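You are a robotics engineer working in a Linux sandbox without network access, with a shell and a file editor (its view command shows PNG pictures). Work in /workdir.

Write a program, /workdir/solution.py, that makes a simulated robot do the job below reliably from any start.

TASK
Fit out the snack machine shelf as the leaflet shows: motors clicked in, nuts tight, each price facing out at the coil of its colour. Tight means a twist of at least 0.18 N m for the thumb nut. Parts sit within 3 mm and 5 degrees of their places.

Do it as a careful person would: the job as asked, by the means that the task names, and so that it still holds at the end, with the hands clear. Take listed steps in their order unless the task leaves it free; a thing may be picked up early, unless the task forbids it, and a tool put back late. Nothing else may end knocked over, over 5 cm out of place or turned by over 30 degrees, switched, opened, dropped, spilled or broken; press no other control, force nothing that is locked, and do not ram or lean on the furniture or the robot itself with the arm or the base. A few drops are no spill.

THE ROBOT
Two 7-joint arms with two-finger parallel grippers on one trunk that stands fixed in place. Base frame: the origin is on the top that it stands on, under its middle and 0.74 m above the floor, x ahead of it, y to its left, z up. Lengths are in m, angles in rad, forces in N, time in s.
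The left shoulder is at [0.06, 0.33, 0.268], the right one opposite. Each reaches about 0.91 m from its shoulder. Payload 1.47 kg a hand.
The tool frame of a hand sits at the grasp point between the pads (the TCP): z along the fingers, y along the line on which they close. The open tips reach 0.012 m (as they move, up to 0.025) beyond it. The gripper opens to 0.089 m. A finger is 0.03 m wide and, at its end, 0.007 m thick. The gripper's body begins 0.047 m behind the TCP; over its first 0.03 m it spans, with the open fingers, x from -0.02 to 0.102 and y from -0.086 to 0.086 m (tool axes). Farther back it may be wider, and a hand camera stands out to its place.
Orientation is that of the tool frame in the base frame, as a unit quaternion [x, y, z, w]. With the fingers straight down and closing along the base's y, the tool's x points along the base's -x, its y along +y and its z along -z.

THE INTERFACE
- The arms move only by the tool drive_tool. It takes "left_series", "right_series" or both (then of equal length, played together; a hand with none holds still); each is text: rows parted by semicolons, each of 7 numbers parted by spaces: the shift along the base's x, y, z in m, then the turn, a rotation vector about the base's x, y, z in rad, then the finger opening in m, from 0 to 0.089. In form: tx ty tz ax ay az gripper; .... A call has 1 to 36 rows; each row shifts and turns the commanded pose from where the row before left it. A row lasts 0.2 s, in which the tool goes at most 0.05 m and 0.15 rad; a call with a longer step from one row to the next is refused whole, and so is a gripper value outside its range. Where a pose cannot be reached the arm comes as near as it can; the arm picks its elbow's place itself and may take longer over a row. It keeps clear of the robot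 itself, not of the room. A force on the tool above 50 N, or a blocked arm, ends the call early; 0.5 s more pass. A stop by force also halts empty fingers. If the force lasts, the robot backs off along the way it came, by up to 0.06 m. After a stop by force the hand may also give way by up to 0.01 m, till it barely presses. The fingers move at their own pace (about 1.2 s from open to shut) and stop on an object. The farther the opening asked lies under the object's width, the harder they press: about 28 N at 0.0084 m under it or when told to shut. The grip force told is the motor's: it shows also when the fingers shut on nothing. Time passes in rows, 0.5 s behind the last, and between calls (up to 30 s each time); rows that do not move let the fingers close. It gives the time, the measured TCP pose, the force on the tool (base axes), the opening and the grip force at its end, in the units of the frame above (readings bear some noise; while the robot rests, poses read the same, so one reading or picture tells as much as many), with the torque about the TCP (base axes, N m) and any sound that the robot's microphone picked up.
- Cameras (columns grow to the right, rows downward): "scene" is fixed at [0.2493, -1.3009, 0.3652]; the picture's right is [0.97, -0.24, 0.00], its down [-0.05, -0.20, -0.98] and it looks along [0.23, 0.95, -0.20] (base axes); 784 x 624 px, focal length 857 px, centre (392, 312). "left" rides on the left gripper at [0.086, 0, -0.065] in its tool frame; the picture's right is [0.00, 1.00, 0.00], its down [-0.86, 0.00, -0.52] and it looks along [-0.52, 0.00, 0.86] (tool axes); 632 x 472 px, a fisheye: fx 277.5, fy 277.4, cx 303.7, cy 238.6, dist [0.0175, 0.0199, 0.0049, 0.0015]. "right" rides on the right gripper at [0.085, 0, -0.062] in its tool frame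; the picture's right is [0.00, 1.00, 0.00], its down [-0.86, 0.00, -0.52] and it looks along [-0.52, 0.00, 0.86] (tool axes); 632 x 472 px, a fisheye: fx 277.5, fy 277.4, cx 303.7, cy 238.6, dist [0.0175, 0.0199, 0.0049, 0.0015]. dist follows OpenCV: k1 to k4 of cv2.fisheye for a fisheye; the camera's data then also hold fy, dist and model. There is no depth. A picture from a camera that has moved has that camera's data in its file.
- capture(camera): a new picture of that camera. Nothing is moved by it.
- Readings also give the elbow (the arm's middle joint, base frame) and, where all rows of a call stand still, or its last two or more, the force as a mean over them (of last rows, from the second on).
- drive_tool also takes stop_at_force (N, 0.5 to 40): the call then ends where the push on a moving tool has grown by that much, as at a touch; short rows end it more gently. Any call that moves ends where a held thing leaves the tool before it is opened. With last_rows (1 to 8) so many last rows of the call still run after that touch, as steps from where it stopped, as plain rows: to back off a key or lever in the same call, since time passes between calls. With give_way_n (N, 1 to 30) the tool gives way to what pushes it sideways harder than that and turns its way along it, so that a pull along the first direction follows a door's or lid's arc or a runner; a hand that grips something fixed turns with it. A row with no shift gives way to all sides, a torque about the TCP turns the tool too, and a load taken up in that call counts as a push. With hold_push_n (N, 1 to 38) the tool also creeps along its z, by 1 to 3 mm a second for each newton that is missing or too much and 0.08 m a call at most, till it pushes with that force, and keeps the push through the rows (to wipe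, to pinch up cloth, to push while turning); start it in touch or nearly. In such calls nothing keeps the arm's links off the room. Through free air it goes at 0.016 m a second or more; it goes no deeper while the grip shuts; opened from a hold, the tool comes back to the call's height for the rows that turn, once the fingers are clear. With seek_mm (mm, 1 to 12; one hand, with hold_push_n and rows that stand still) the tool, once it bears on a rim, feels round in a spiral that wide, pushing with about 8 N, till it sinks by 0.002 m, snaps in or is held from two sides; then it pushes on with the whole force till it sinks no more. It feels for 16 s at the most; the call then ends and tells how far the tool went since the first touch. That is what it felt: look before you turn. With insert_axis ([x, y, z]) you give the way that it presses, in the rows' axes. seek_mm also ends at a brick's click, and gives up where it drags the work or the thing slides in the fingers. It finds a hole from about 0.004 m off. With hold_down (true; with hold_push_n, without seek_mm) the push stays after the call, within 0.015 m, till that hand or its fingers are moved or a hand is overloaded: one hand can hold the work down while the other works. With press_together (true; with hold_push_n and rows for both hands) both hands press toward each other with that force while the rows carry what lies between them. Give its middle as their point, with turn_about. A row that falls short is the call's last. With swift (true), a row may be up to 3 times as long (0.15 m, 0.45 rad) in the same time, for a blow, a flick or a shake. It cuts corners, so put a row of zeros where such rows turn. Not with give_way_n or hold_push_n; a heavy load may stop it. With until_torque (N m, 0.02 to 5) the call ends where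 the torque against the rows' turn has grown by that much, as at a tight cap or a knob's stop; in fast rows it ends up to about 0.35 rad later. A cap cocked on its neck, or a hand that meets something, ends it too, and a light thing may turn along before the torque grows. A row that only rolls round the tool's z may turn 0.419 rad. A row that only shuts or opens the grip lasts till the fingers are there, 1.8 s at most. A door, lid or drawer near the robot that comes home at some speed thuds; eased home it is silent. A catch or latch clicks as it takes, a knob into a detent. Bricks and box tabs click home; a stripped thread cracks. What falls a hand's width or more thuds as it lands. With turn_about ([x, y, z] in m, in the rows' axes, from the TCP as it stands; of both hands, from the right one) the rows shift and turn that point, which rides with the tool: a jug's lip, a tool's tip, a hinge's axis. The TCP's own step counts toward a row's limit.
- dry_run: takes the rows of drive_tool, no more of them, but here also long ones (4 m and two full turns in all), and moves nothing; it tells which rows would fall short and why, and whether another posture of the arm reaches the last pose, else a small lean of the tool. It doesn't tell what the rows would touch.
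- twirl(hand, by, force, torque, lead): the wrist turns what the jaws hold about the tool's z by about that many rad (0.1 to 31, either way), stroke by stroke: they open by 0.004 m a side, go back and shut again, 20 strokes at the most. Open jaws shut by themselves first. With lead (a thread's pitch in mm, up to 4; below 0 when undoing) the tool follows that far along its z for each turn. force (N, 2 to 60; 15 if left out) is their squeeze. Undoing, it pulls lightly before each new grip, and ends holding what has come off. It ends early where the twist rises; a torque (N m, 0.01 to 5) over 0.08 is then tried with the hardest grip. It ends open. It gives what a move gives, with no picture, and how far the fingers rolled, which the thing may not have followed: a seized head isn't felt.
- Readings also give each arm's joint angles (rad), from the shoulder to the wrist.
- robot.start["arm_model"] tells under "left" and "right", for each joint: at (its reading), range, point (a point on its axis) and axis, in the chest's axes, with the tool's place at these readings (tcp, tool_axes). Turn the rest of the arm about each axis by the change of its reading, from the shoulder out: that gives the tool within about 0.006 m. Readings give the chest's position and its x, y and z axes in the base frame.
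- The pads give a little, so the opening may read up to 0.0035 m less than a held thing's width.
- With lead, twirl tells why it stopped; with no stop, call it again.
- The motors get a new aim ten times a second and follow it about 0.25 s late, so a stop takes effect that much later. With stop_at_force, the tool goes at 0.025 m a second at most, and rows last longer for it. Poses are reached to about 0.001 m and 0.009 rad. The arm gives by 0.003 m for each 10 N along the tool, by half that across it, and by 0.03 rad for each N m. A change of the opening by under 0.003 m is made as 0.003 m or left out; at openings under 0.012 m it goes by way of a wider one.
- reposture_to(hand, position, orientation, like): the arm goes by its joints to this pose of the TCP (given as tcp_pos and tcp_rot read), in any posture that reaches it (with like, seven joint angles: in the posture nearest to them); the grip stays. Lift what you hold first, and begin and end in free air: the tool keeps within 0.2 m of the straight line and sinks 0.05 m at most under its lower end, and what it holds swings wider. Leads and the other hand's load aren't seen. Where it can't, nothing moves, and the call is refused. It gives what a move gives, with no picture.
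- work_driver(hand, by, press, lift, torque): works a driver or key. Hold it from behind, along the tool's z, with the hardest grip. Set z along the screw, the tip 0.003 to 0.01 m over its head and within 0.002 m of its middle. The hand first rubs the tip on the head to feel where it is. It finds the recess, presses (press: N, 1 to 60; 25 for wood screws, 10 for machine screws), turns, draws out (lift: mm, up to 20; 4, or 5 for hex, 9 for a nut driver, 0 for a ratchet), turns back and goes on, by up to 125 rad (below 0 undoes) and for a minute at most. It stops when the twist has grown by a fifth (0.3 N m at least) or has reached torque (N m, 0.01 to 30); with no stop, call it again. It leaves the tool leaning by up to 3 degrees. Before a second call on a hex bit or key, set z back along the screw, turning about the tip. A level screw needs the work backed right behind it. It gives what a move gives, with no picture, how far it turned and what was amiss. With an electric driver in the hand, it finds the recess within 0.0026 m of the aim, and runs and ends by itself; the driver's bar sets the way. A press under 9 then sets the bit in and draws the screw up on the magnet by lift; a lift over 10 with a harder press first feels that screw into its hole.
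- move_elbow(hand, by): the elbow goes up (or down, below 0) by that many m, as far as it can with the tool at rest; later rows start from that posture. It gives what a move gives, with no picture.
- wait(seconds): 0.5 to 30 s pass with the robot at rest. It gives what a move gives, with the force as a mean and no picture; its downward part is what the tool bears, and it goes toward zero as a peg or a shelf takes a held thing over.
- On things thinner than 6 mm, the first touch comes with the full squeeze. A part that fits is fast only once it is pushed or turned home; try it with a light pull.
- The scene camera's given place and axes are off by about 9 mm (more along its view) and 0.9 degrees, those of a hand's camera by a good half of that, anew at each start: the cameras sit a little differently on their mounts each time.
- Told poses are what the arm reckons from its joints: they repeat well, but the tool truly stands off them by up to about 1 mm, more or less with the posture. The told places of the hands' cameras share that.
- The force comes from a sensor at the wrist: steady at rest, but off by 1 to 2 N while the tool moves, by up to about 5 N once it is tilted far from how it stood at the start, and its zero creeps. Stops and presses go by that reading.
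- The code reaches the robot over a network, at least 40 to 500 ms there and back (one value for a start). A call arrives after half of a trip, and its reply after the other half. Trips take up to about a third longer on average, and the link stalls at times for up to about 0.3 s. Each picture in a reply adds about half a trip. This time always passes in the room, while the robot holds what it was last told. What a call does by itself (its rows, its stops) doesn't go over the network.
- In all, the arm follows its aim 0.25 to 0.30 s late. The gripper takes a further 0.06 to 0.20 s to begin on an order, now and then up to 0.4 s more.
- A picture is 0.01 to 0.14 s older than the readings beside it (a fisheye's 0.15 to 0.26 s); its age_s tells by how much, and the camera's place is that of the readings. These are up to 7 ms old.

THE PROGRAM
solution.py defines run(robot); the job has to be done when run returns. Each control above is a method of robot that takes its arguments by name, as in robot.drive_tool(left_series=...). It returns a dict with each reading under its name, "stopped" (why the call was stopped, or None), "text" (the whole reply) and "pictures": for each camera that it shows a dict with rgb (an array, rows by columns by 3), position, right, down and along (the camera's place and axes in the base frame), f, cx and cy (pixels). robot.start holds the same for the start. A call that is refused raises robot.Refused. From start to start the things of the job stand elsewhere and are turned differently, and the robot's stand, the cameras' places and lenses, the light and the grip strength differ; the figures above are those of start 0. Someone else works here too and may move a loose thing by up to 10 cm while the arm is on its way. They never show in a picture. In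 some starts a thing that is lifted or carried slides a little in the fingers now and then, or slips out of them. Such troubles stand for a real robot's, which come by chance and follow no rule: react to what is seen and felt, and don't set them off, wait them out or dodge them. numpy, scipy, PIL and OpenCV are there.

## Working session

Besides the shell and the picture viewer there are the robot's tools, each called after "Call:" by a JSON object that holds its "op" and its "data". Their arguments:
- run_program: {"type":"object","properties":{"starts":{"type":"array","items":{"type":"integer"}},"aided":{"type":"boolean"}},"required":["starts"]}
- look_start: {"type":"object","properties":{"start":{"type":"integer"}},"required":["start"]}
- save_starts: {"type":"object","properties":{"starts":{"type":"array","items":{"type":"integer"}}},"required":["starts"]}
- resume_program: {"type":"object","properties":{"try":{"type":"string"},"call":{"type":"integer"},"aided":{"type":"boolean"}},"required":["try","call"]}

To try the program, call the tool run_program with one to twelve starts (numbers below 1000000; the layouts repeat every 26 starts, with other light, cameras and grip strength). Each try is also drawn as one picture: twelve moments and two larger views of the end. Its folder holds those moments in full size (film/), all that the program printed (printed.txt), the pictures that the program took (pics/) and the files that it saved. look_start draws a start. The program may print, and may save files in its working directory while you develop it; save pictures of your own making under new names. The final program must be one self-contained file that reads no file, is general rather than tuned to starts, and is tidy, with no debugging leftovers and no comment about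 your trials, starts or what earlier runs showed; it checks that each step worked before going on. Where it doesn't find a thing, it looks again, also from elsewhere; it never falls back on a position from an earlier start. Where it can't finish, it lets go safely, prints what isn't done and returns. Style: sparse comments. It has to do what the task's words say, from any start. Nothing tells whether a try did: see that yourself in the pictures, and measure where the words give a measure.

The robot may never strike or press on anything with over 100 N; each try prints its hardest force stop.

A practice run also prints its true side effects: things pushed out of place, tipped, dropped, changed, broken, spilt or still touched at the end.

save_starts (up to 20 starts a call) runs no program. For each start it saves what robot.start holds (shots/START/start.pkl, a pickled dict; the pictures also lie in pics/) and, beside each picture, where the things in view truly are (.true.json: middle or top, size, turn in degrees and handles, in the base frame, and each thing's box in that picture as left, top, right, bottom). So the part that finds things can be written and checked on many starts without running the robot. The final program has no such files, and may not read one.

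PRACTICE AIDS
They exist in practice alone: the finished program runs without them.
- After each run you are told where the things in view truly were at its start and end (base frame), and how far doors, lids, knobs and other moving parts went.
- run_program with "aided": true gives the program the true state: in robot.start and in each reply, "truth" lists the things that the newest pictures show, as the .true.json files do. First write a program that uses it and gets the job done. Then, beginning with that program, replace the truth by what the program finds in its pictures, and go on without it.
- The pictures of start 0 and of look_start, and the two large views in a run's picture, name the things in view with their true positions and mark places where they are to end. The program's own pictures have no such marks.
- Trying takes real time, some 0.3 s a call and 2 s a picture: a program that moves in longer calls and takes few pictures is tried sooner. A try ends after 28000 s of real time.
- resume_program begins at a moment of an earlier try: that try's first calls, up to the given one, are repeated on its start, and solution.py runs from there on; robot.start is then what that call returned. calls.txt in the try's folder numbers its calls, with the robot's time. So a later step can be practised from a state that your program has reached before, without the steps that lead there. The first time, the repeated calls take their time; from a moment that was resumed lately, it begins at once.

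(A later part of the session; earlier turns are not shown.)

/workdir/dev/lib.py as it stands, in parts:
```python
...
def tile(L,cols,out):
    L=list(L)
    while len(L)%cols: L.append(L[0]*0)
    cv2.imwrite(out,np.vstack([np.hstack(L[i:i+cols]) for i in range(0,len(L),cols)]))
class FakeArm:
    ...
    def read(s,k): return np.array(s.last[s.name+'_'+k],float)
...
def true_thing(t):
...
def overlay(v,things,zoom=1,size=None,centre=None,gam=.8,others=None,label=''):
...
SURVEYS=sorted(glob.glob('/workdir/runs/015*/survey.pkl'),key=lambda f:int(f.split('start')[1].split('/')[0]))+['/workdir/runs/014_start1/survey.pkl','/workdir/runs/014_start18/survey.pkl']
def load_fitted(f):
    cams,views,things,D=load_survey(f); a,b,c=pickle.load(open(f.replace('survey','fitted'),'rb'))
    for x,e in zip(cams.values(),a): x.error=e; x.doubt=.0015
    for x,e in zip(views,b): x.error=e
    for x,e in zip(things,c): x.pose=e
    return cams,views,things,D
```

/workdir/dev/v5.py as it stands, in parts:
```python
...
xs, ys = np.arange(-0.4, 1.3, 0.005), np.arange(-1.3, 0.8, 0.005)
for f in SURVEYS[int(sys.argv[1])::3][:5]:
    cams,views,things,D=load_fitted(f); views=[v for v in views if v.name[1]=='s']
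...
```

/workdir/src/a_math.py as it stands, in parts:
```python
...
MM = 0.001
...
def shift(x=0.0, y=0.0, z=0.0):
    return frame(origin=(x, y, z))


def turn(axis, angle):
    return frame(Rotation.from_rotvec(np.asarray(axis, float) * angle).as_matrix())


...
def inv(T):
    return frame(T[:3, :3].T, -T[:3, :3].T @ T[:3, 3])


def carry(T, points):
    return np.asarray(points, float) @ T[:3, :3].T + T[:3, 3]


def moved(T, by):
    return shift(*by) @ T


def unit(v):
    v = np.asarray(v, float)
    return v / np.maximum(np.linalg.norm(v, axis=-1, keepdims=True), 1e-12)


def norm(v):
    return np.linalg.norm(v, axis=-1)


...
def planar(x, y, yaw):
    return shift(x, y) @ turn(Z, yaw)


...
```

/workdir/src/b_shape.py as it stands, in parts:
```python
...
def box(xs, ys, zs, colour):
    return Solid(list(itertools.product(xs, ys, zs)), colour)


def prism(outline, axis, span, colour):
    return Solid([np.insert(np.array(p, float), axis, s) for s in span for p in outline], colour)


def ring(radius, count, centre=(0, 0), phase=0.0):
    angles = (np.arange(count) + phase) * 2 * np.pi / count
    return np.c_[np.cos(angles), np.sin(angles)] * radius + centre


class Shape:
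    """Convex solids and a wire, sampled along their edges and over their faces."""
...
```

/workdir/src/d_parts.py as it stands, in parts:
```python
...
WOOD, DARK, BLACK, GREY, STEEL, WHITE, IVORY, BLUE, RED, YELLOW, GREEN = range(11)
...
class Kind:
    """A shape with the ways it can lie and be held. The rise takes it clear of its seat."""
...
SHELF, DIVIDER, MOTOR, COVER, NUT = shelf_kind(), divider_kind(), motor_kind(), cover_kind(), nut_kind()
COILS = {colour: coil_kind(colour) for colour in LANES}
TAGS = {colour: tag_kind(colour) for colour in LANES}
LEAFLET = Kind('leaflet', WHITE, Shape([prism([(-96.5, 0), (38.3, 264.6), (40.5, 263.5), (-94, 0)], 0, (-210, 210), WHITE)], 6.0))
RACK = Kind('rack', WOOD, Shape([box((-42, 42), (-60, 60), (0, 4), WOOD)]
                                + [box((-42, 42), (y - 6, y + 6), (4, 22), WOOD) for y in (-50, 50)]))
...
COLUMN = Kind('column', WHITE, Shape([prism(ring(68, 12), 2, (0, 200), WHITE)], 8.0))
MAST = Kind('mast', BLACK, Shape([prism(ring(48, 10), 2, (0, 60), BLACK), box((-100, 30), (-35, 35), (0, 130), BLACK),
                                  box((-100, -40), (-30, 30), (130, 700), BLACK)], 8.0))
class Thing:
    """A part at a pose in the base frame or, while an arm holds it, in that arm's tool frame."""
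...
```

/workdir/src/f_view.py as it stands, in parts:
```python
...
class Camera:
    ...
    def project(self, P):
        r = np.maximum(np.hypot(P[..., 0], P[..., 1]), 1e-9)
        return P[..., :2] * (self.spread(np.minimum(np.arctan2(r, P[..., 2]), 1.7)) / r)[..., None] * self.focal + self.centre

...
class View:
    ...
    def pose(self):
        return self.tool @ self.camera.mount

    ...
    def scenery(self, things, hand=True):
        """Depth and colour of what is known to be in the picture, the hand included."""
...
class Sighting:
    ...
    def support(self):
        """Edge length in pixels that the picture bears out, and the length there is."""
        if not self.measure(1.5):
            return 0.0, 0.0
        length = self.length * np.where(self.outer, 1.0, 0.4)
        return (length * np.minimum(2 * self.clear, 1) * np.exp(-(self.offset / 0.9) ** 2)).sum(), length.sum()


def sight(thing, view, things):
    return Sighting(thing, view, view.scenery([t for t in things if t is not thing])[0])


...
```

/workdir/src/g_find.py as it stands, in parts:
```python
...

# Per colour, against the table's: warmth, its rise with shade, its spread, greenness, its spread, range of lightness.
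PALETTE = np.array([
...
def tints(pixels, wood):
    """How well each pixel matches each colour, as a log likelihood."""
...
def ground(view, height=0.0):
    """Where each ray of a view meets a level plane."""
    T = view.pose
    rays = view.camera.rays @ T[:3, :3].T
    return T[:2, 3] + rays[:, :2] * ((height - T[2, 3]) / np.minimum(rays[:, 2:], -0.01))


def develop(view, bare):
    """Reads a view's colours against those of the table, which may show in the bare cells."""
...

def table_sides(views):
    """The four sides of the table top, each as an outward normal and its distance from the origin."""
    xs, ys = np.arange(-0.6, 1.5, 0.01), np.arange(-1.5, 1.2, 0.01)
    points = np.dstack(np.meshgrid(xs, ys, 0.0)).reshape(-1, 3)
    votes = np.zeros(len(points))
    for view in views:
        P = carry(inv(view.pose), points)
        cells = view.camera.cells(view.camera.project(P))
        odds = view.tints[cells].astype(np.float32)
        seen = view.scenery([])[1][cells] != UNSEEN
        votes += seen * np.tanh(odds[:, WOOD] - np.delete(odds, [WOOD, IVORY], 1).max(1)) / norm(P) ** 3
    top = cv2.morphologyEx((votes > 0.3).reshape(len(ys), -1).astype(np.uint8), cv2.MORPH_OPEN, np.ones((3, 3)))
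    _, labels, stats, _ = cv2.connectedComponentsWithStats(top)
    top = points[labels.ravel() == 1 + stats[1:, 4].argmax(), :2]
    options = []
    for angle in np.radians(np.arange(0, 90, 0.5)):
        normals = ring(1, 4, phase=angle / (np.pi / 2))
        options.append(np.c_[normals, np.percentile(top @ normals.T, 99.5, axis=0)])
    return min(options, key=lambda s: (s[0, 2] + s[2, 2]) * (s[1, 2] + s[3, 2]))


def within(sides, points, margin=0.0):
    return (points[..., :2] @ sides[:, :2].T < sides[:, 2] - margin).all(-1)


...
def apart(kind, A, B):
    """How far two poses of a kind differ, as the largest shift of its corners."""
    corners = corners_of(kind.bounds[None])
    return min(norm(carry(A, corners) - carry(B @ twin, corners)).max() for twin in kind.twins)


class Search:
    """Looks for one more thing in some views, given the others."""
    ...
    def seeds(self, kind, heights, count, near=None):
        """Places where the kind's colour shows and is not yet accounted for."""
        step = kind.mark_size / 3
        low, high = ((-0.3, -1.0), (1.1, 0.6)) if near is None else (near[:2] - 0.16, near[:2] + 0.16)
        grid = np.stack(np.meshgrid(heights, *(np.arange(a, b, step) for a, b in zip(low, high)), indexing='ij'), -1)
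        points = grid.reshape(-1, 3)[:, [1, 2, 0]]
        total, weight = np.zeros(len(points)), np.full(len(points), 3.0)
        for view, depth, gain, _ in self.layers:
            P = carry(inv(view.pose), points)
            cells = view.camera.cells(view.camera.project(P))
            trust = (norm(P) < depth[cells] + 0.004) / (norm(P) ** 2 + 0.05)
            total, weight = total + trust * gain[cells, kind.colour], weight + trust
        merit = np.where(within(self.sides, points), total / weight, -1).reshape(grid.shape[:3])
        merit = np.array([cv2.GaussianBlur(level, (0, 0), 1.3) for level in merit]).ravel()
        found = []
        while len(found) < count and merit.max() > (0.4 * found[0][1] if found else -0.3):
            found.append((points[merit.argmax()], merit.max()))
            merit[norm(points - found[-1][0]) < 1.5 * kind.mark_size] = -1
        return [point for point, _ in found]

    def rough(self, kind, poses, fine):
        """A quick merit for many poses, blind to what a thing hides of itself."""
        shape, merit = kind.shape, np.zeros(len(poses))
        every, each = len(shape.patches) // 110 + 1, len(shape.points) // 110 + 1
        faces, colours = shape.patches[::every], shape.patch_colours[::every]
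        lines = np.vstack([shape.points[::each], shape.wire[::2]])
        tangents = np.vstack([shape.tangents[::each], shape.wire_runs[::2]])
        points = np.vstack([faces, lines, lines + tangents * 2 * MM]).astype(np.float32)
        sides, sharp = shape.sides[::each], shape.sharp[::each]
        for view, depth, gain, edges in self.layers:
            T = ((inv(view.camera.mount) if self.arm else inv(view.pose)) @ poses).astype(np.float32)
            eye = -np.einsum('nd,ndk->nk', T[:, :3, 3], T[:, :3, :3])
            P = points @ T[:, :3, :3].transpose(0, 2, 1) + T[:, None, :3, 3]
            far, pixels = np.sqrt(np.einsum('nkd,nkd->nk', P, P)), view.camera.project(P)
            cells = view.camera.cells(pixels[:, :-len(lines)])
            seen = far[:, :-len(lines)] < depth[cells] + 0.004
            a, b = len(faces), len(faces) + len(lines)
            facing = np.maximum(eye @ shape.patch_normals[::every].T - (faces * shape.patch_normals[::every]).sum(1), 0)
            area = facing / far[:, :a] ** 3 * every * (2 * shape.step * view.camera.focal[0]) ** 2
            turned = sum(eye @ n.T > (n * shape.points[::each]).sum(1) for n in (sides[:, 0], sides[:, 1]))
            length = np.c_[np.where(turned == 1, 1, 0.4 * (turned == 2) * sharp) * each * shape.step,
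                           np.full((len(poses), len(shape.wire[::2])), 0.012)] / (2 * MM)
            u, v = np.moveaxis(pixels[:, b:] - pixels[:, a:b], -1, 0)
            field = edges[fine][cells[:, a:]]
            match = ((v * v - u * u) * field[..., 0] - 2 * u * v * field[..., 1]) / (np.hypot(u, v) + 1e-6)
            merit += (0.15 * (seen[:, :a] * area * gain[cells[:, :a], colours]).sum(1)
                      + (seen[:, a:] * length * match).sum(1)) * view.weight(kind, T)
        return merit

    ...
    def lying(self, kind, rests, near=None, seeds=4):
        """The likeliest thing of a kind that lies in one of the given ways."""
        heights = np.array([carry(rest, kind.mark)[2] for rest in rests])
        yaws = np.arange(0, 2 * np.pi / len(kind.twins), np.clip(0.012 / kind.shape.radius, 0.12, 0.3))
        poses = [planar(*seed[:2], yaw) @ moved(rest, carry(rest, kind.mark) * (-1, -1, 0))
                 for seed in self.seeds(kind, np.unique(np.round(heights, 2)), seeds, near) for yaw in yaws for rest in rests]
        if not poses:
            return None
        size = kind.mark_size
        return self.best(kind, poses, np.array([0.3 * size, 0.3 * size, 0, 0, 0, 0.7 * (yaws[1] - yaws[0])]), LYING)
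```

View /workdir/v/a.png

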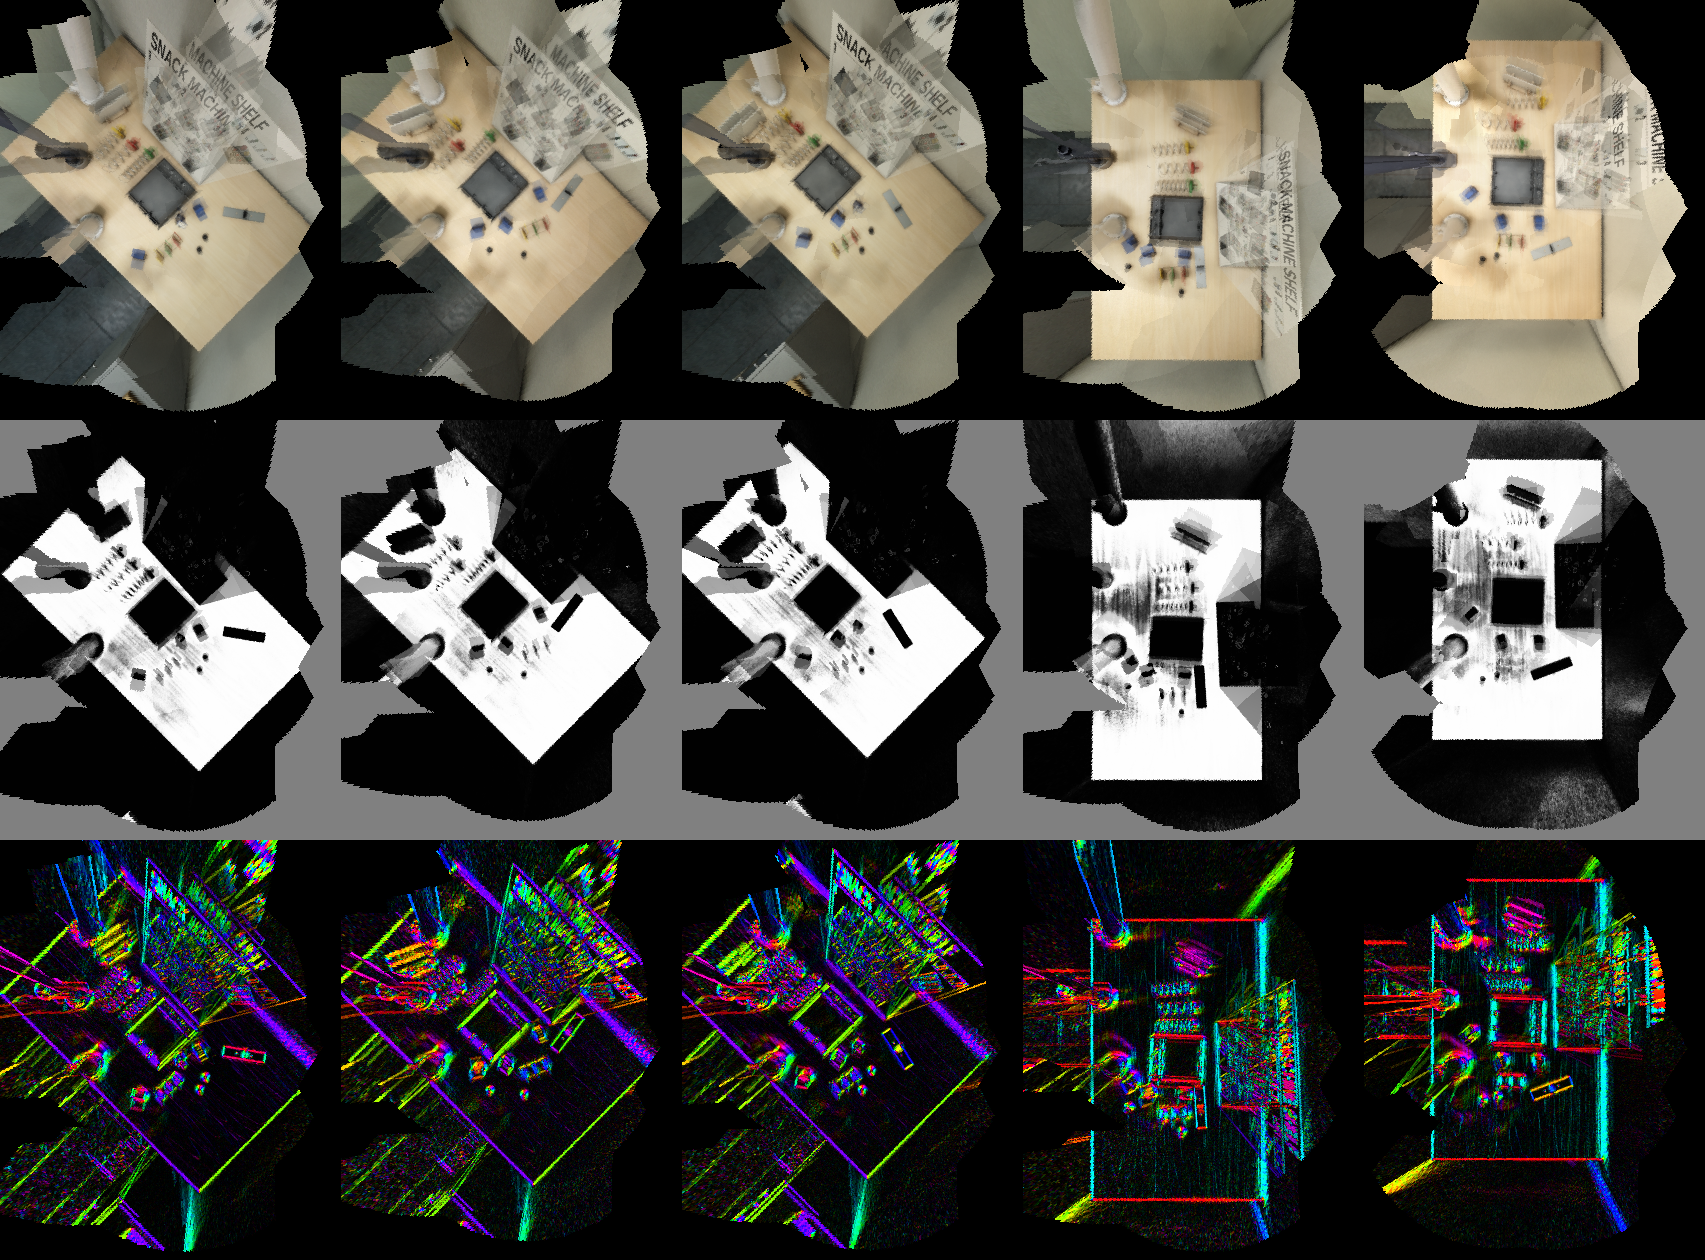

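```bash
cd /workdir && export OMP_NUM_THREADS=1 && python3 - <<'E'
p='/workdir/src/g_find.py'; s=open(p).read()
a=s.index('def table_sides'); b=s.index('def within')
s=s[:a]+'''def table_sides(views):
    """The four sides of the table top, each as an outward normal and its distance from the origin."""
    grid = np.dstack(np.meshgrid(np.arange(-0.6, 1.5, 0.01), np.arange(-1.5, 1.2, 0.01), 0.0))
    votes, weight = np.zeros(grid.shape[:2]), 0.1
    for view in views:
        P = carry(inv(view.pose), grid)
        cells = view.camera.cells(view.camera.project(P))
        odds, trust = view.tints[cells].astype(np.float32), (view.scenery([])[1][cells] != UNSEEN) / norm(P) ** 2
        votes += trust * np.tanh((odds[..., WOOD] - np.delete(odds, [WOOD, IVORY, GREY], 2).max(2)) / 2)
        weight = weight + trust
    top = cv2.morphologyEx((votes / weight > 0.3).astype(np.uint8), cv2.MORPH_OPEN, np.ones((3, 3), np.uint8))
    inner, rim = grid[top > 0, :2], grid[top > cv2.erode(top, np.ones((3, 3), np.uint8)), :2]

    def strips(points, normal):
        return np.convolve(np.bincount(((points @ normal + 2.5) * 1000).astype(int)), np.ones(30), 'same') / 3

    normals = max((ring(1, 4, phase=phase) for phase in np.arange(0, 1, 0.005)),
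                  key=lambda normals: sum((strips(rim, n) ** 2).sum() for n in normals))
    return np.c_[normals, [np.flatnonzero(strips(inner, n) > 16).max() / 1000 - 2.5 for n in normals]]


'''+s[b:]
s=s.replace('''    def rough(self''','''    def traces(self, kind, rest, count, near=None):
        """Poses at which the edges of the kind's top show, for things that are much like the table in colour."""
        step, points = 0.003, carry(rest, kind.shape.points)
        top = points[:, 2] > points[:, 2].max() - 0.5 * MM
        height, runs = points[top, 2].mean(), kind.shape.tangents[top] @ rest[:3, :3].T
        low, high = (WORK_AREA if near is None else (near[:2] - 0.25, near[:2] + 0.25))
        grid = np.dstack(np.meshgrid(*(np.arange(a, b, step) for a, b in zip(low, high)), height))
        field, weight = 0, 3.0
        for view, depth, _, edges in self.layers:
            P = carry(inv(view.pose), grid)
            pixels = view.camera.project(P)
            cells = view.camera.cells(pixels)
            across = np.sqrt(edges[1][cells] @ (1, 1j))
            dy, dx = ((d @ (1, -1j) * across).real for d in np.gradient(pixels, axis=(0, 1)))
            trust = (view.scenery(self.others)[1][cells] != UNSEEN) * (norm(P) < depth[cells]) / (norm(P) ** 2 + 0.05)
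            field, weight = field + trust * np.abs(across) ** 2 * np.exp(2j * np.arctan2(dy, dx)), weight + trust
        field = field / weight * within(self.sides, grid)
        radius = int(norm(points[:, :2]).max() / step) + 2
        yaws, merit = np.radians(np.arange(0, 360, 4)), []
        for yaw in yaws:
            columns, rows = np.round(carry(turn(Z, yaw), points[top])[:, :2] / step).astype(int).T + radius
            stencil = np.zeros((2 * radius + 1, 2 * radius + 1), complex)
            np.add.at(stencil, (rows, columns), -(unit(runs) @ (1, 1j, 0) * np.exp(1j * yaw)) ** 2)
            merit.append(sum(cv2.filter2D(part(field).astype(np.float32), -1, part(stencil).astype(np.float32))
                             for part in (np.real, np.imag)).astype(np.float16))
        merit = np.array(merit)
        best, which, found = merit.max(0), merit.argmax(0), []
        for _ in range(count):
            row, column = np.unravel_index(best.argmax(), best.shape)
            centre = planar(*grid[row, column, :2], yaws[which[row, column]])
            found += [centre @ turn(Z, half) @ moved(rest, (0, 0, 0)) for half in (0, np.pi)]
            best[max(row - 3, 0):row + 4, max(column - 3, 0):column + 4] = -1
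        return found

    def rough(self''')
s=s.replace("low, high = ((-0.3, -1.0), (1.1, 0.6)) if near is None","low, high = WORK_AREA if near is None")
s=s.replace("# Per colour,","WORK_AREA = (-0.3, -1.0), (1.05, 0.65)\n# Per colour,")
s=s.replace('''        heights = np.array([carry(rest, kind.mark)[2] for rest in rests])
''','''        if kind.colour == GREY:
            poses = [pose for rest in rests for pose in self.traces(kind, rest, 10 * seeds, near)]
            return self.best(kind, poses, np.array([0.004, 0.004, 0, 0, 0, 0.03]), LYING)
        heights = np.array([carry(rest, kind.mark)[2] for rest in rests])
''')
s=s.replace("centre @ turn(Z, half) @ moved(rest, (0, 0, 0))","centre @ turn(Z, half) @ rest")
open(p,'w').write(s)
E
cat > dev/v6.py <<'E'
exec(open('/workdir/dev/lib.py').read())
import collections
tm=collections.Counter(); res={}
for f in SURVEYS[int(sys.argv[1])::int(sys.argv[2])]:
    cams,views,truth,D=load_fitted(f); sv=[v for v in views if v.name[1]=='s']
    for v in views:
        g=ground(v); develop(v,(v.scenery([])[1]!=UNSEEN)&(norm(g-(.35,-.25))<.5))
    sides=table_sides(sv); out=[]
    things=[Thing(COLUMN,shift(.06,y)) for y in(.33,-.33)]+[Thing(MAST,np.eye(4))]
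    for kind,z in [(SHELF,0),(LEAFLET,0)]+[(k,0) for k in COILS.values()]+[(MOTOR,0)]*3+[(k,5) for k in TAGS.values()]+[(COVER,0),(NUT,0),(NUT,0),(DIVIDER,8),(DIVIDER,8)]:
        t0=time.time(); rests=kind.rests if z==0 else [shift(0,0,z*MM)]
        t=Search(sv,things,sides).lying(kind,rests); tm[kind.name.split()[-1]]+=time.time()-t0
        if t is None: out.append(kind.name+' NONE'); continue
        e=min(apart(kind,t.pose,u.pose) for u in truth if u.kind is kind); things.append(t)
        if kind is NUT: e=min(norm(t.middle-u.middle)+.02*(1-t.pose[2,2]) for u in truth if u.kind is kind)
        res.setdefault(kind.name.split()[-1],[]).append((e*1000,t.merit,t.lead,t.edge_share,t.colour_share))
        if e>.004: out.append('%s e%.0f m%.0f l%.0f %.2f %.2f'%(kind.name,e*1000,t.merit,t.lead,t.edge_share,t.colour_share))
    print(f[-19:-11],sides[:,2].round(2),out,flush=True)
for k,a in res.items():
    a=np.array(a); ok=a[:,0]<4
    if ok.any(): print(k,ok.sum(),len(a),'%.1fs'%(tm[k]/len(a)),'min',a[ok].min(0).round(2),'med',np.median(a[ok],0).round(2))
E
(python3 dev/v6.py 0 4 > /tmp/o1 2>&1 &  python3 dev/v6.py 1 4 > /tmp/o2 2>&1; wait); cat /tmp/o1 /tmp/o2
```

```text
5_start0 [0.59 0.29 0.26 1.1 ] ['leaflet e24 m27811 l4297 0.25 0.62', 'green price tag e430 m458 l0 0.55 0.58', 'divider e5 m1117 l148 0.69 0.59']
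5_start5 [0.59 0.3  0.27 1.1 ] ['leaflet e11 m23661 l2479 0.46 0.54', 'red price tag e110 m377 l67 0.56 0.44', 'yellow price tag e55 m461 l126 0.66 0.48', 'green price tag e326 m142 l39 0.33 0.27']
5_start9 [0.98 1.19 0.06 1.  ] ['leaflet e35 m32163 l941 0.17 0.90', 'yellow coil e332 m1328 l53 0.46 0.69', 'green coil e419 m287 l14 0.22 0.69', 'red price tag e621 m319 l1 0.38 0.65', 'yellow price tag e656 m341 l99 0.34 0.83', 'green price tag e77 m219 l22 0.58 0.44', 'divider e1043 m544 l3 0.42 0.78']
4_start1 [0.78 0.6  0.06 0.8 ] ['leaflet e5 m27443 l7807 0.51 0.70', 'red coil e533 m158 l145 0.22 0.51', 'red price tag e576 m339 l154 0.45 0.77', 'yellow price tag e623 m193 l63 0.44 0.40', 'green price tag e216 m229 l33 0.41 0.36', 'divider e5 m922 l104 0.53 0.76']
shelf 4 4 1.5s min [    0.04 22368.59  6790.72     0.68     0.8 ] med [    0.07 31301.19  8883.85     0.69     0.91]
coil 9 12 1.2s min [   0.05 1767.45  495.74    0.71    0.78] med [   0.18 2243.49  588.62    0.73    0.89]
motor 12 12 0.7s min [  0.21 791.15  36.58   0.61   0.64] med [   0.68 1321.8   194.05    0.69    0.89]
tag 2 12 0.5s min [  0.28 434.08  19.01   0.61   0.56] med [  0.49 456.63  53.12   0.68   0.59]
cover 4 4 0.7s min [   0.16 3383.54  996.14    0.77    0.8 ] med [   0.38 3994.26 1248.5     0.85    0.85]
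nut 8 8 0.4s min [  0.08 194.07   6.71   0.71   0.18] med [  0.32 240.93  58.48   0.79   0.37]
divider 5 8 3.3s min [  0.01 207.28 130.25   0.52  -0.  ] med [   0.14 1615.98  175.4     0.57    0.62]
5_start2 [0.78 0.5  0.06 0.9 ] ['leaflet e24 m21845 l1981 0.28 0.62', 'red coil e527 m279 l430 0.19 0.80', 'green coil e540 m79 l3 0.24 0.74', 'red price tag e640 m436 l47 0.43 0.82', 'yellow price tag e460 m321 l4 0.32 0.72', 'green price tag e520 m304 l2 0.35 0.69', 'thumb nut e476 m54 l6 0.14 0.80', 'divider e6 m2195 l108 0.46 0.73']
5_start6 [0.59 0.3  0.27 1.1 ] ['leaflet e22 m22926 l3779 0.32 0.55', 'red price tag e822 m0 l0 0.00 0.00', 'yellow price tag e764 m0 l0 0.00 0.00', 'green price tag e211 m173 l51 0.34 0.37']
_start10 [1.19 0.05 1.   0.79] ['leaflet e4 m25320 l3451 0.41 0.69', 'red coil e495 m190 l42 0.18 0.70', 'green coil e450 m246 l74 0.24 0.85', 'red price tag e517 m351 l35 0.37 0.74', 'yellow price tag e509 m343 l34 0.36 0.77', 'green price tag e476 m300 l37 0.39 0.44', 'thumb nut e1111 m98 l3 0.33 0.51']
_start18 [0.59 0.4  0.27 1.  ] ['leaflet e28 m22377 l1687 0.27 0.54', 'red coil e502 m247 l11 0.19 0.70', 'yellow coil e236 m1215 l0 0.46 0.75', 'green coil e483 m-188 l36 0.11 0.71', 'red price tag e519 m197 l25 0.49 0.74', 'yellow price tag e609 m210 l103 0.55 0.87', 'green price tag e248 m168 l14 0.31 0.30', 'divider e7 m851 l17 0.47 0.77']
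shelf 4 4 1.5s min [    0.04 21197.96  5793.92     0.59     0.83] med [    0.16 28758.66  8033.3      0.68     0.9 ]
coil 5 12 1.1s min [   0.07 1692.13  526.27    0.69    0.85] med [   0.15 2603.49  578.36    0.72    0.89]
motor 12 12 0.7s min [  0.21 708.69  62.31   0.66   0.63] med [   0.65 1292.25  295.38    0.7     0.84]
cover 4 4 0.7s min [   0.31 4310.29 1424.94    0.77    0.86] med [   0.36 4682.8  1879.92    0.83    0.88]
nut 6 8 0.4s min [  0.14 197.73  16.32   0.73   0.34] med [  0.17 332.5   87.67   0.78   0.41]
divider 6 8 3.4s min [  0.03 452.45  76.46   0.41   0.16] med [   0.18 1263.85  156.      0.7     0.47]
```

```bash
cd /workdir && export OMP_NUM_THREADS=1 && sed -i 's/for f in SURVEYS\[int(sys.argv\[1\])::3\]\[:5\]:/for f in [SURVEYS[int(a)] for a in sys.argv[1:]]:/' dev/v5.py && python3 dev/v5.py 8 9 7 10 11 && cat > /tmp/q.py <<'E'
exec(open('/workdir/dev/lib.py').read())
L=[]
for k in (0,8):
    cams,views,truth,D=load_fitted(SURVEYS[k]); lf=[t for t in truth if t.kind is LEAFLET][0]
    lf.pose=true_thing([t for t in D['truth'] if t['name']=='leaflet'][0]).pose
    for i in(1,3,5): L.append(overlay(views[i],[lf],others=truth))
tile(L,3,'v/b.png')
E
python3 /tmp/q.py
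```

```text
(no output)
```

View /workdir/v/a.png

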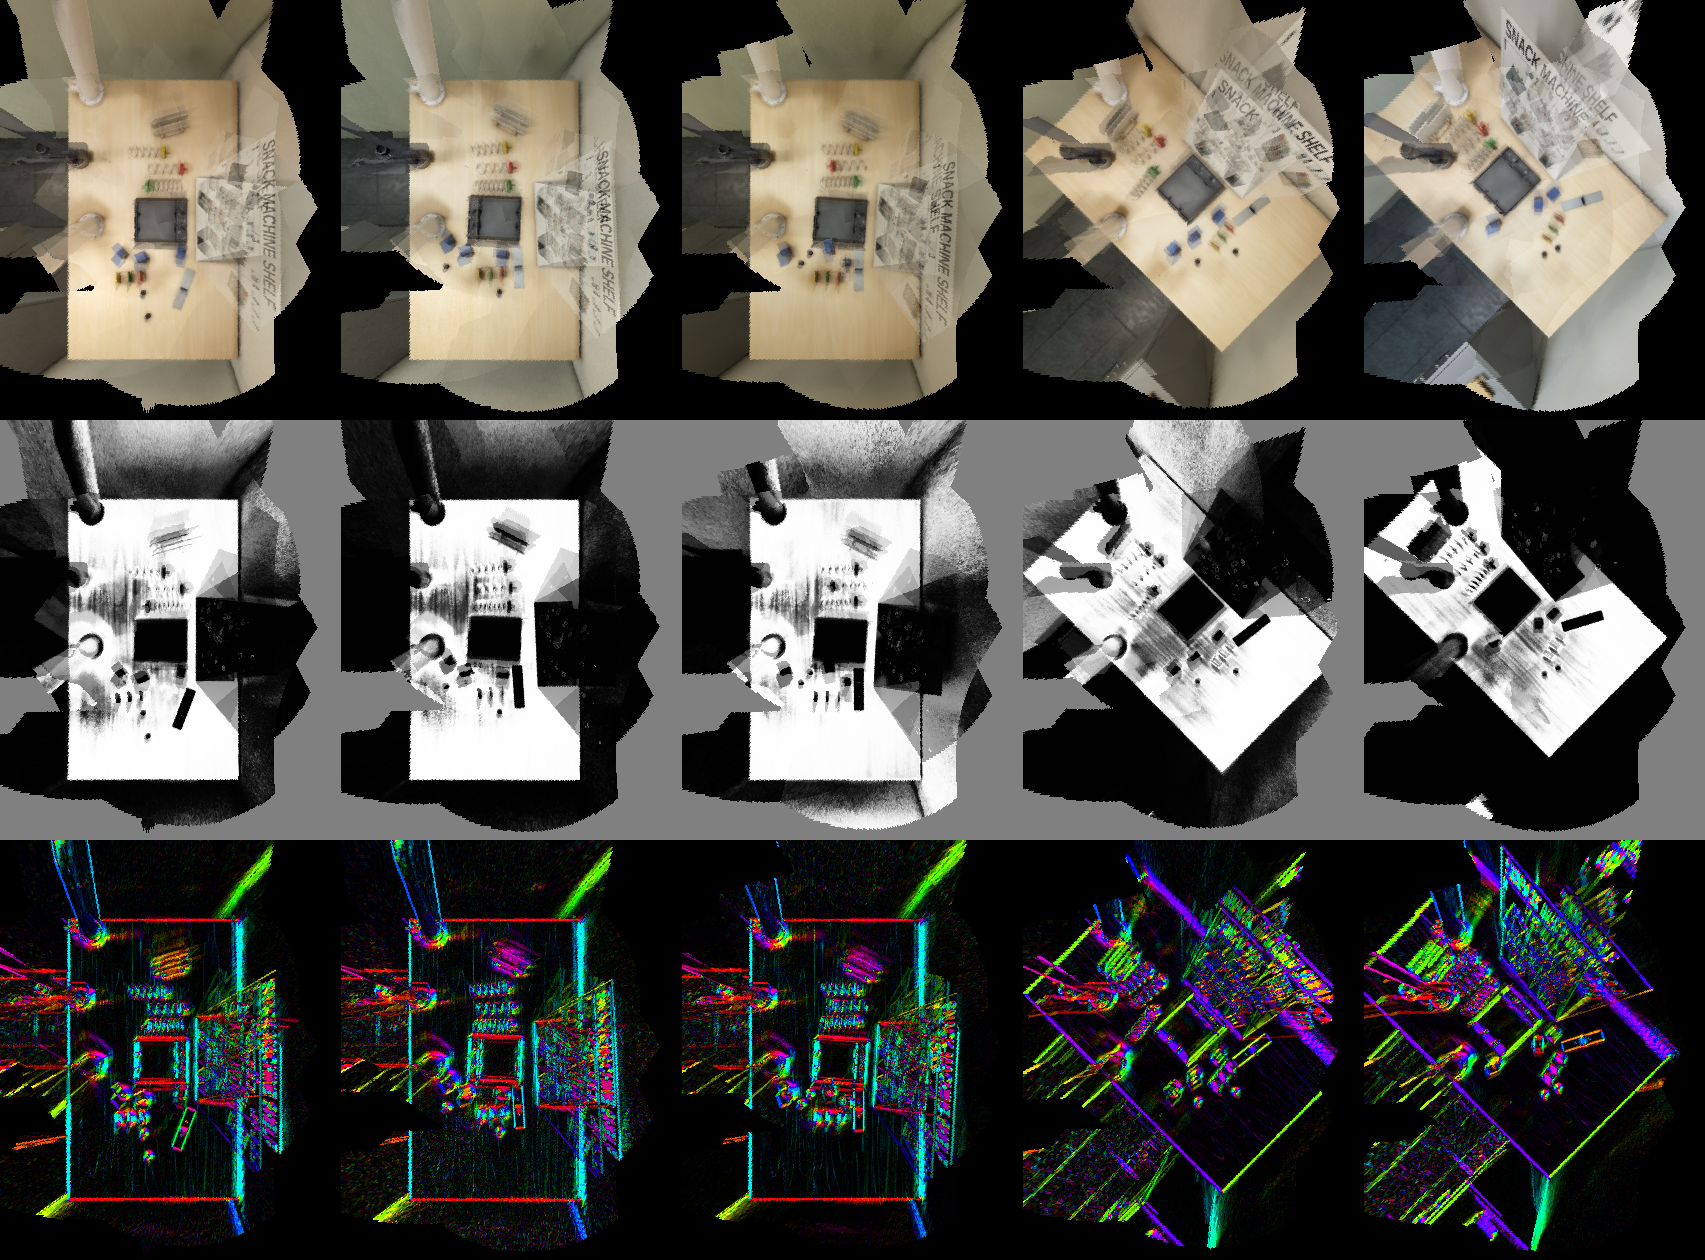

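View /workdir/v/b.png

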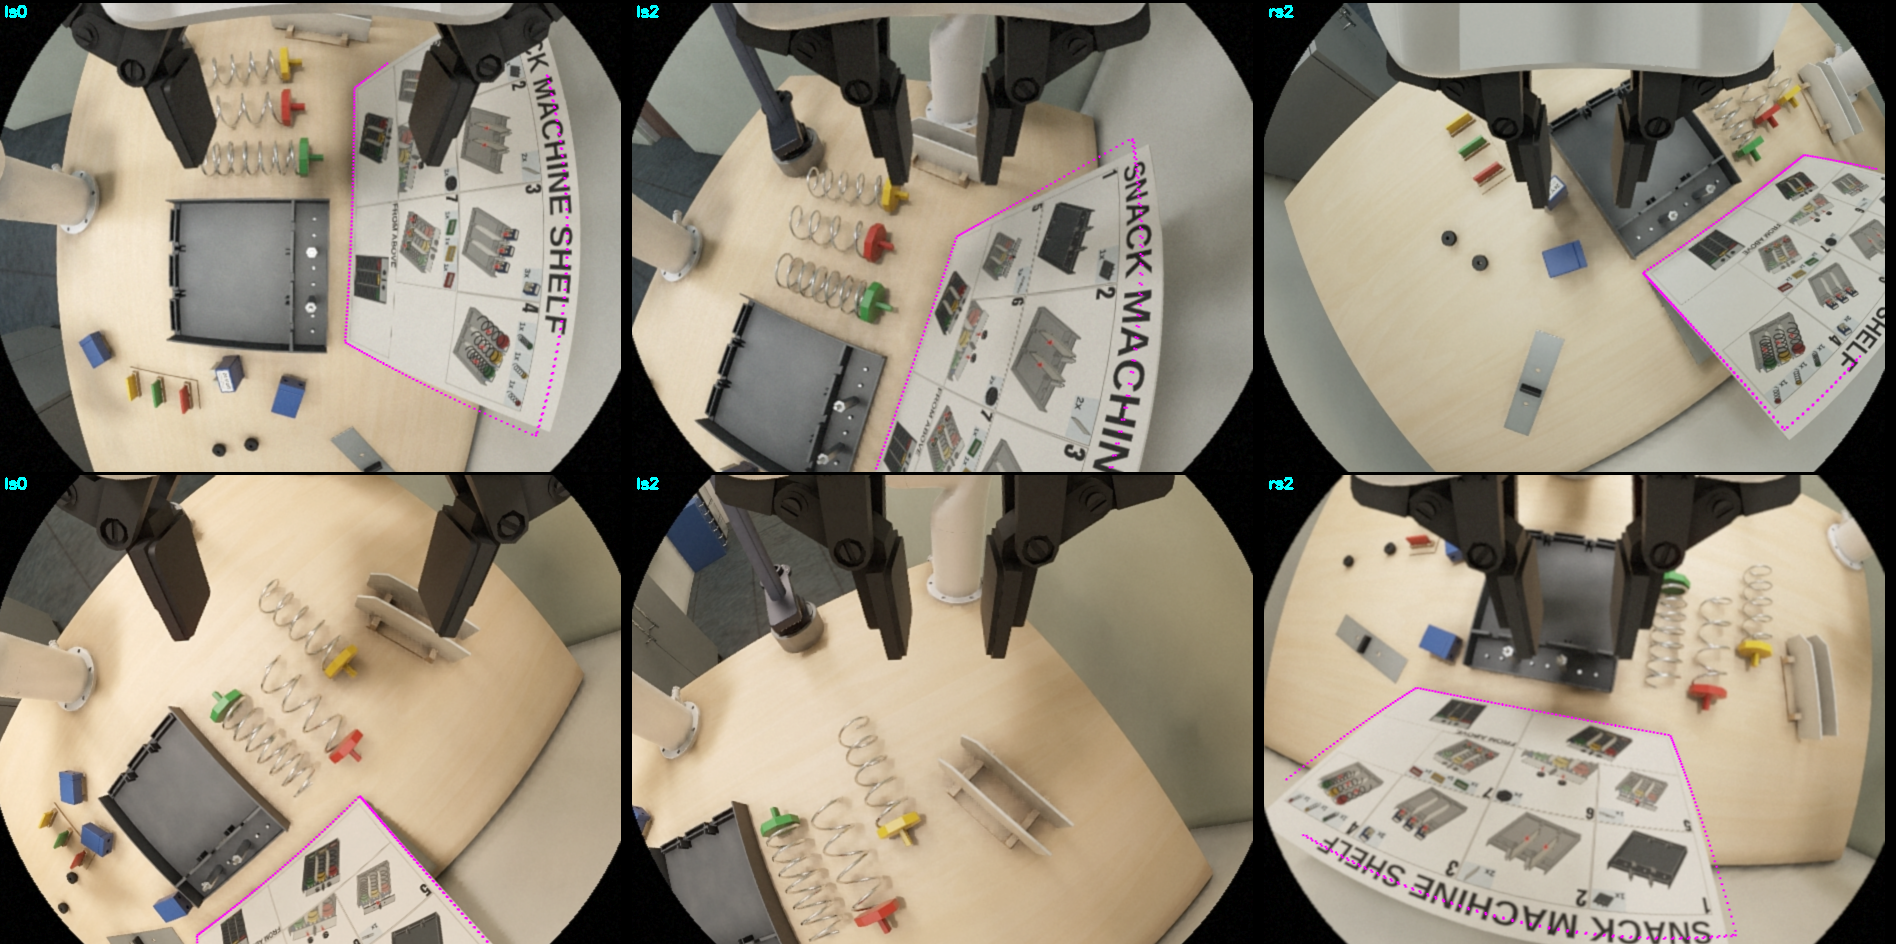

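```bash
cd /workdir && export OMP_NUM_THREADS=1 && cat > /tmp/q.py <<'E'
exec(open('/workdir/dev/lib.py').read())
S=[load_fitted(SURVEYS[k]) for k in (0,3,8,12)]
for yt in (46,50,53,56,59,62,66):
  out=[]
  for zt in (260,262.5,264.6):
    K=Kind('leaflet', WHITE, Shape([prism([(-96.5, 1), (yt, zt), (yt+1.5, zt-1), (-95, 0)], 0, (-210, 210), WHITE)], 6.0)); tot=0
    for cams,views,truth,D in S:
        t=Thing(K,true_thing([t for t in D['truth'] if t['name']=='leaflet'][0]).pose); O=[u for u in truth if u.kind is not LEAFLET]
        Ss=[sight(t,v,O) for v in views]; fit(Ss,{t:LYING*[.05,.05,1,1,1,.03]},[3,2]); tot=tot+np.array([s.support() for s in Ss]).sum(0)
    out.append(round(tot[0]/tot[1],3))
  print(yt,out)
E
python3 /tmp/q.py
```

```text
46 [np.float64(0.602), np.float64(0.61), np.float64(0.576)]
50 [np.float64(0.614), np.float64(0.597), np.float64(0.592)]
53 [np.float64(0.535), np.float64(0.556), np.float64(0.626)]
56 [np.float64(0.516), np.float64(0.615), np.float64(0.557)]
59 [np.float64(0.582), np.float64(0.514), np.float64(0.518)]
62 [np.float64(0.504), np.float64(0.504), np.float64(0.512)]
66 [np.float64(0.502), np.float64(0.5), np.float64(0.5)]
```

```bash
cd /workdir && export OMP_NUM_THREADS=1 && python3 - <<'E'
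p='/workdir/src/d_parts.py'; s=open(p).read()
a=s.index("LEAFLET = Kind"); b=s.index("RACK = Kind")
s=s[:a]+'''LEAFLET = Kind('leaflet', WHITE, Shape([prism([(-96.5, 1), (53.5, 264.4), (55, 263.4), (-95, 0)], 0, (-210, 210), WHITE),
                                        box((-210, 210), (-90, 96.5), (0, 2), STEEL)], 6.0))
'''+s[b:]
open(p,'w').write(s)
p='/workdir/src/g_find.py'; s=open(p).read()
a=s.index('def table_sides'); b=s.index('def within')
s=s[:a]+'''def overhead(view, grid, edges):
    """For a level grid of points: their cells in a view, their distances and the edges there as seen from above."""
    P = carry(inv(view.pose), grid)
    pixels = view.camera.project(P)
    cells = view.camera.cells(pixels)
    across = np.sqrt(edges.reshape(-1, 2)[cells] @ (1, 1j))
    dy, dx = ((d @ (1, -1j) * across).real for d in np.gradient(pixels, axis=(0, 1)))
    return cells, norm(P), np.abs(across) ** 2 * np.exp(2j * np.arctan2(dy, dx))


def table_sides(views, bases):
    """The four sides of the table top, each as an outward normal and its distance from the origin."""
    step = 0.005
    grid = np.dstack(np.meshgrid(np.arange(-0.6, 1.5, step), np.arange(-1.5, 1.2, step), 0.0))
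    votes, field, weight = 0, 0, 0.1
    for view in views:
        cells, far, edges = overhead(view, grid, view.grain)
        odds, trust = view.tints.astype(np.float32), (view.scenery([])[1][cells] != UNSEEN) / far ** 2
        votes = votes + trust * np.tanh((odds[:, WOOD] - np.delete(odds, [WOOD, IVORY, GREY], 1).max(1)) / 2)[cells]
        field, weight = field + trust * edges, weight + trust
    rows, columns = np.nonzero(np.abs(field / weight)[5:-5, 5:-5] > 0.08) + np.array([[5], [5]])
    points, field, wooden = grid[rows, columns, :2], (field / weight)[rows, columns], votes / weight > 0.3

    def side(normal):
        right, up = np.round(4 * normal).astype(int)
        strength = np.clip((field * np.conj(normal @ (1, 1j)) ** 2).real, 0, 0.25) * wooden[rows - up, columns - right]
        profile = np.convolve(np.bincount(((points @ normal + 2.5) * 1000).astype(int), strength, 5000), np.ones(12), 'same')
        profile[:int(((bases @ normal).max() + 2.54) * 1000)] = 0
        last = np.flatnonzero(profile >= 0.45 * profile.max()).max()
        return *normal, (last - 30 + profile[last - 30:last + 1].argmax()) / 1000 - 2.5, profile.max()

    options = np.array([[side(n) for n in ring(1, 4, phase=phase)] for phase in np.arange(0, 1, 1 / 120)])
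    return options[options[..., 3].sum(1).argmax(), :, :3]


'''+s[b:]
a=s.index('''            P = carry(inv(view.pose), grid)
            pixels = view.camera.project(P)
            cells = view.camera.cells(pixels)
            across = np.sqrt(edges[1]'''); b=s.index("        field = field / weight * within")
s=s[:a]+'''            cells, far, lines = overhead(view, grid, edges[1])
            trust = (far < depth[cells]) / (far ** 2 + 0.05)
            field, weight = field + trust * lines, weight + trust
'''+s[b:]
s=s.replace("total, weight = total + trust * gain[cells, kind.colour], weight + trust","total, weight = total + trust * np.maximum(gain[cells, kind.colour], 0), weight + trust")
s=s.replace("merit = np.where(within(self.sides, points), total / weight, -1).reshape(grid.shape[:3])","merit = (within(self.sides, points) * (total / weight) ** 2).reshape(grid.shape[:3])")
s=s.replace("(0.4 * found[0][1] if found else -0.3)","(0.15 * found[0][1] if found else 0.002)")
open(p,'w').write(s)
E
sed -i 's/sides=table_sides(sv)/sides=table_sides(sv,np.array([(.06,.33),(.06,-.33)]))/; s/    sides=table_sides/    [setattr(t,"pose",true_thing([t for t in D["truth"] if t["name"]=="leaflet"][0]).pose) for t in truth if t.kind is LEAFLET]\n    sides=table_sides/' dev/v6.py
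(python3 dev/v6.py 0 2 > /tmp/o1 2>&1 &  python3 dev/v6.py 1 2 > /tmp/o2 2>&1; wait); cat /tmp/o1 /tmp/o2
```

```text
5_start0 [0.59 0.29 0.26 1.1 ] ['yellow coil e231 m1368 l13 0.51 0.87', 'green coil e231 m882 l118 0.42 0.89', 'divider e5 m1117 l148 0.69 0.59']
5_start3 [0.59 0.3  0.26 1.1 ] ['yellow coil e195 m1419 l16 0.48 0.77', 'green coil e404 m-638 l0 0.10 0.86', 'yellow price tag e46 m408 l21 0.61 0.35', 'green price tag e708 m280 l123 0.52 0.79']
5_start5 [0.59 0.3  0.26 1.1 ] []
5_start7 [0.59 0.4  0.26 1.  ] ['shelf e337 m23269 l665 0.36 0.94', 'leaflet e9 m26590 l2956 0.49 0.58', 'red coil e103 m1062 l40 0.51 0.64', 'yellow coil e634 m-92 l8 0.19 0.68', 'green coil e546 m-343 l16 0.14 0.86', 'motor e70 m857 l21 0.50 0.85', 'motor e70 m912 l322 0.54 0.86', 'green price tag e602 m195 l23 0.44 0.63', 'divider e198 m514 l70 0.48 0.70']
5_start9 [0.79 0.39 0.06 1.  ] ['leaflet e20 m22637 l243 0.21 0.61', 'yellow price tag e47 m223 l29 0.59 0.43', 'green price tag e424 m244 l40 0.42 0.43', 'divider e181 m1328 l92 0.49 0.30']
_start11 [0.58 0.29 0.26 1.1 ] ['leaflet e26 m23966 l2056 0.16 0.54', 'yellow coil e229 m1026 l29 0.48 0.80', 'green coil e448 m-364 l8 0.12 0.86']
4_start1 [0.79 0.59 0.06 0.8 ] ['yellow coil e226 m1459 l60 0.51 0.79', 'green coil e437 m-208 l66 0.14 0.92', 'yellow price tag e76 m346 l3 0.62 0.30', 'green price tag e746 m335 l118 0.51 0.72', 'divider e5 m919 l99 0.53 0.75']
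shelf 6 7 1.6s min [    0.04 22386.25  2403.46     0.45     0.8 ] med [    0.15 30814.66  6724.21     0.68     0.9 ]
leaflet 4 7 0.7s min [    1.29 25471.58  4630.33     0.55     0.55] med [    1.83 29047.78  4838.47     0.6      0.62]
coil 10 21 1.2s min [   0.06 1814.57  587.18    0.67    0.81] med [   0.25 2147.08  758.45    0.72    0.88]
motor 19 21 0.7s min [  0.13 791.15  35.73   0.61   0.64] med [   0.52 1335.84  171.11    0.69    0.89]
tag 14 21 0.5s min [  0.09 263.06   0.15   0.55   0.31] med [  0.35 460.27  88.14   0.64   0.55]
cover 7 7 0.7s min [   0.06 3055.75 1127.02    0.75    0.76] med [   0.23 4377.32 1755.79    0.79    0.84]
nut 14 14 0.4s min [  0.03 194.07   6.71   0.71   0.18] med [  0.2  345.62  66.84   0.8    0.43]
divider 10 14 3.4s min [ 0.08 90.71 47.7   0.38 -0.  ] med [   0.41 1080.28  134.59    0.57    0.63]
5_start2 [0.79 0.49 0.06 0.9 ] ['yellow coil e243 m1905 l71 0.51 0.86', 'green coil e286 m1165 l30 0.40 0.85', 'yellow price tag e55 m324 l6 0.67 0.61', 'green price tag e194 m365 l44 0.46 0.41', 'divider e5 m2218 l161 0.43 0.76']
5_start4 [0.59 0.35 0.26 1.05] ['leaflet e12 m25806 l5079 0.43 0.56', 'yellow coil e244 m1140 l51 0.45 0.72', 'green coil e520 m131 l110 0.18 0.89', 'yellow price tag e55 m442 l56 0.61 0.52', 'green price tag e254 m257 l80 0.35 0.48']
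5_start6 [0.59 0.3  0.26 1.1 ] ['shelf e6 m28347 l4175 0.42 0.90', 'yellow coil e231 m1403 l16 0.48 0.78', 'green coil e231 m818 l1229 0.41 0.86', 'yellow price tag e46 m462 l34 0.64 0.42']
5_start8 [0.79 0.39 0.06 1.  ] ['leaflet e27 m21753 l2081 0.15 0.59', 'red price tag e46 m341 l56 0.59 0.53', 'yellow price tag e76 m222 l35 0.60 0.42', 'green price tag e176 m279 l92 0.40 0.41']
_start10 [0.8  0.39 0.05 1.  ] ['leaflet e18 m23928 l227 0.29 0.63', 'red price tag e47 m466 l85 0.63 0.54', 'yellow price tag e77 m338 l9 0.55 0.44', 'green price tag e160 m281 l26 0.39 0.45']
_start12 [0.6  0.4  0.26 1.  ] ['red coil e498 m127 l29 0.14 0.70', 'yellow coil e241 m1029 l5 0.48 0.82', 'green coil e542 m41 l57 0.18 0.90', 'divider e975 m-143 l63 0.19 0.01']
_start18 [0.59 0.4  0.26 1.  ] ['red coil e503 m240 l29 0.18 0.71', 'yellow coil e209 m1216 l21 0.47 0.73', 'green coil e481 m-184 l1 0.12 0.71', 'divider e7 m851 l17 0.47 0.77']
shelf 6 7 1.5s min [    0.03 21152.1   4605.94     0.59     0.83] med [    0.06 27778.64  5962.92     0.66     0.9 ]
leaflet 4 7 0.7s min [    1.05 25658.9   4354.9      0.55     0.56] med [    2.28 26754.71  5006.53     0.59     0.63]
coil 9 21 1.2s min [   0.07 1533.16  487.41    0.67    0.85] med [   0.22 2830.53  857.73    0.72    0.9 ]
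motor 21 21 0.7s min [  0.2  735.21  18.17   0.55   0.71] med [   0.59 1381.69  233.91    0.67    0.85]
tag 10 21 0.5s min [  0.11 352.23  21.25   0.58   0.37] med [  0.28 472.59 114.26   0.62   0.53]
cover 7 7 0.7s min [   0.11 3809.53 1005.52    0.75    0.86] med [   0.39 4235.98 1628.83    0.8     0.9 ]
nut 14 14 0.4s min [  0.14 128.1    5.     0.69   0.33] med [  0.22 268.93  59.67   0.77   0.45]
divider 11 14 3.4s min [  0.04 452.45  43.21   0.41   0.15] med [   0.22 1195.55  119.66    0.68    0.68]
```

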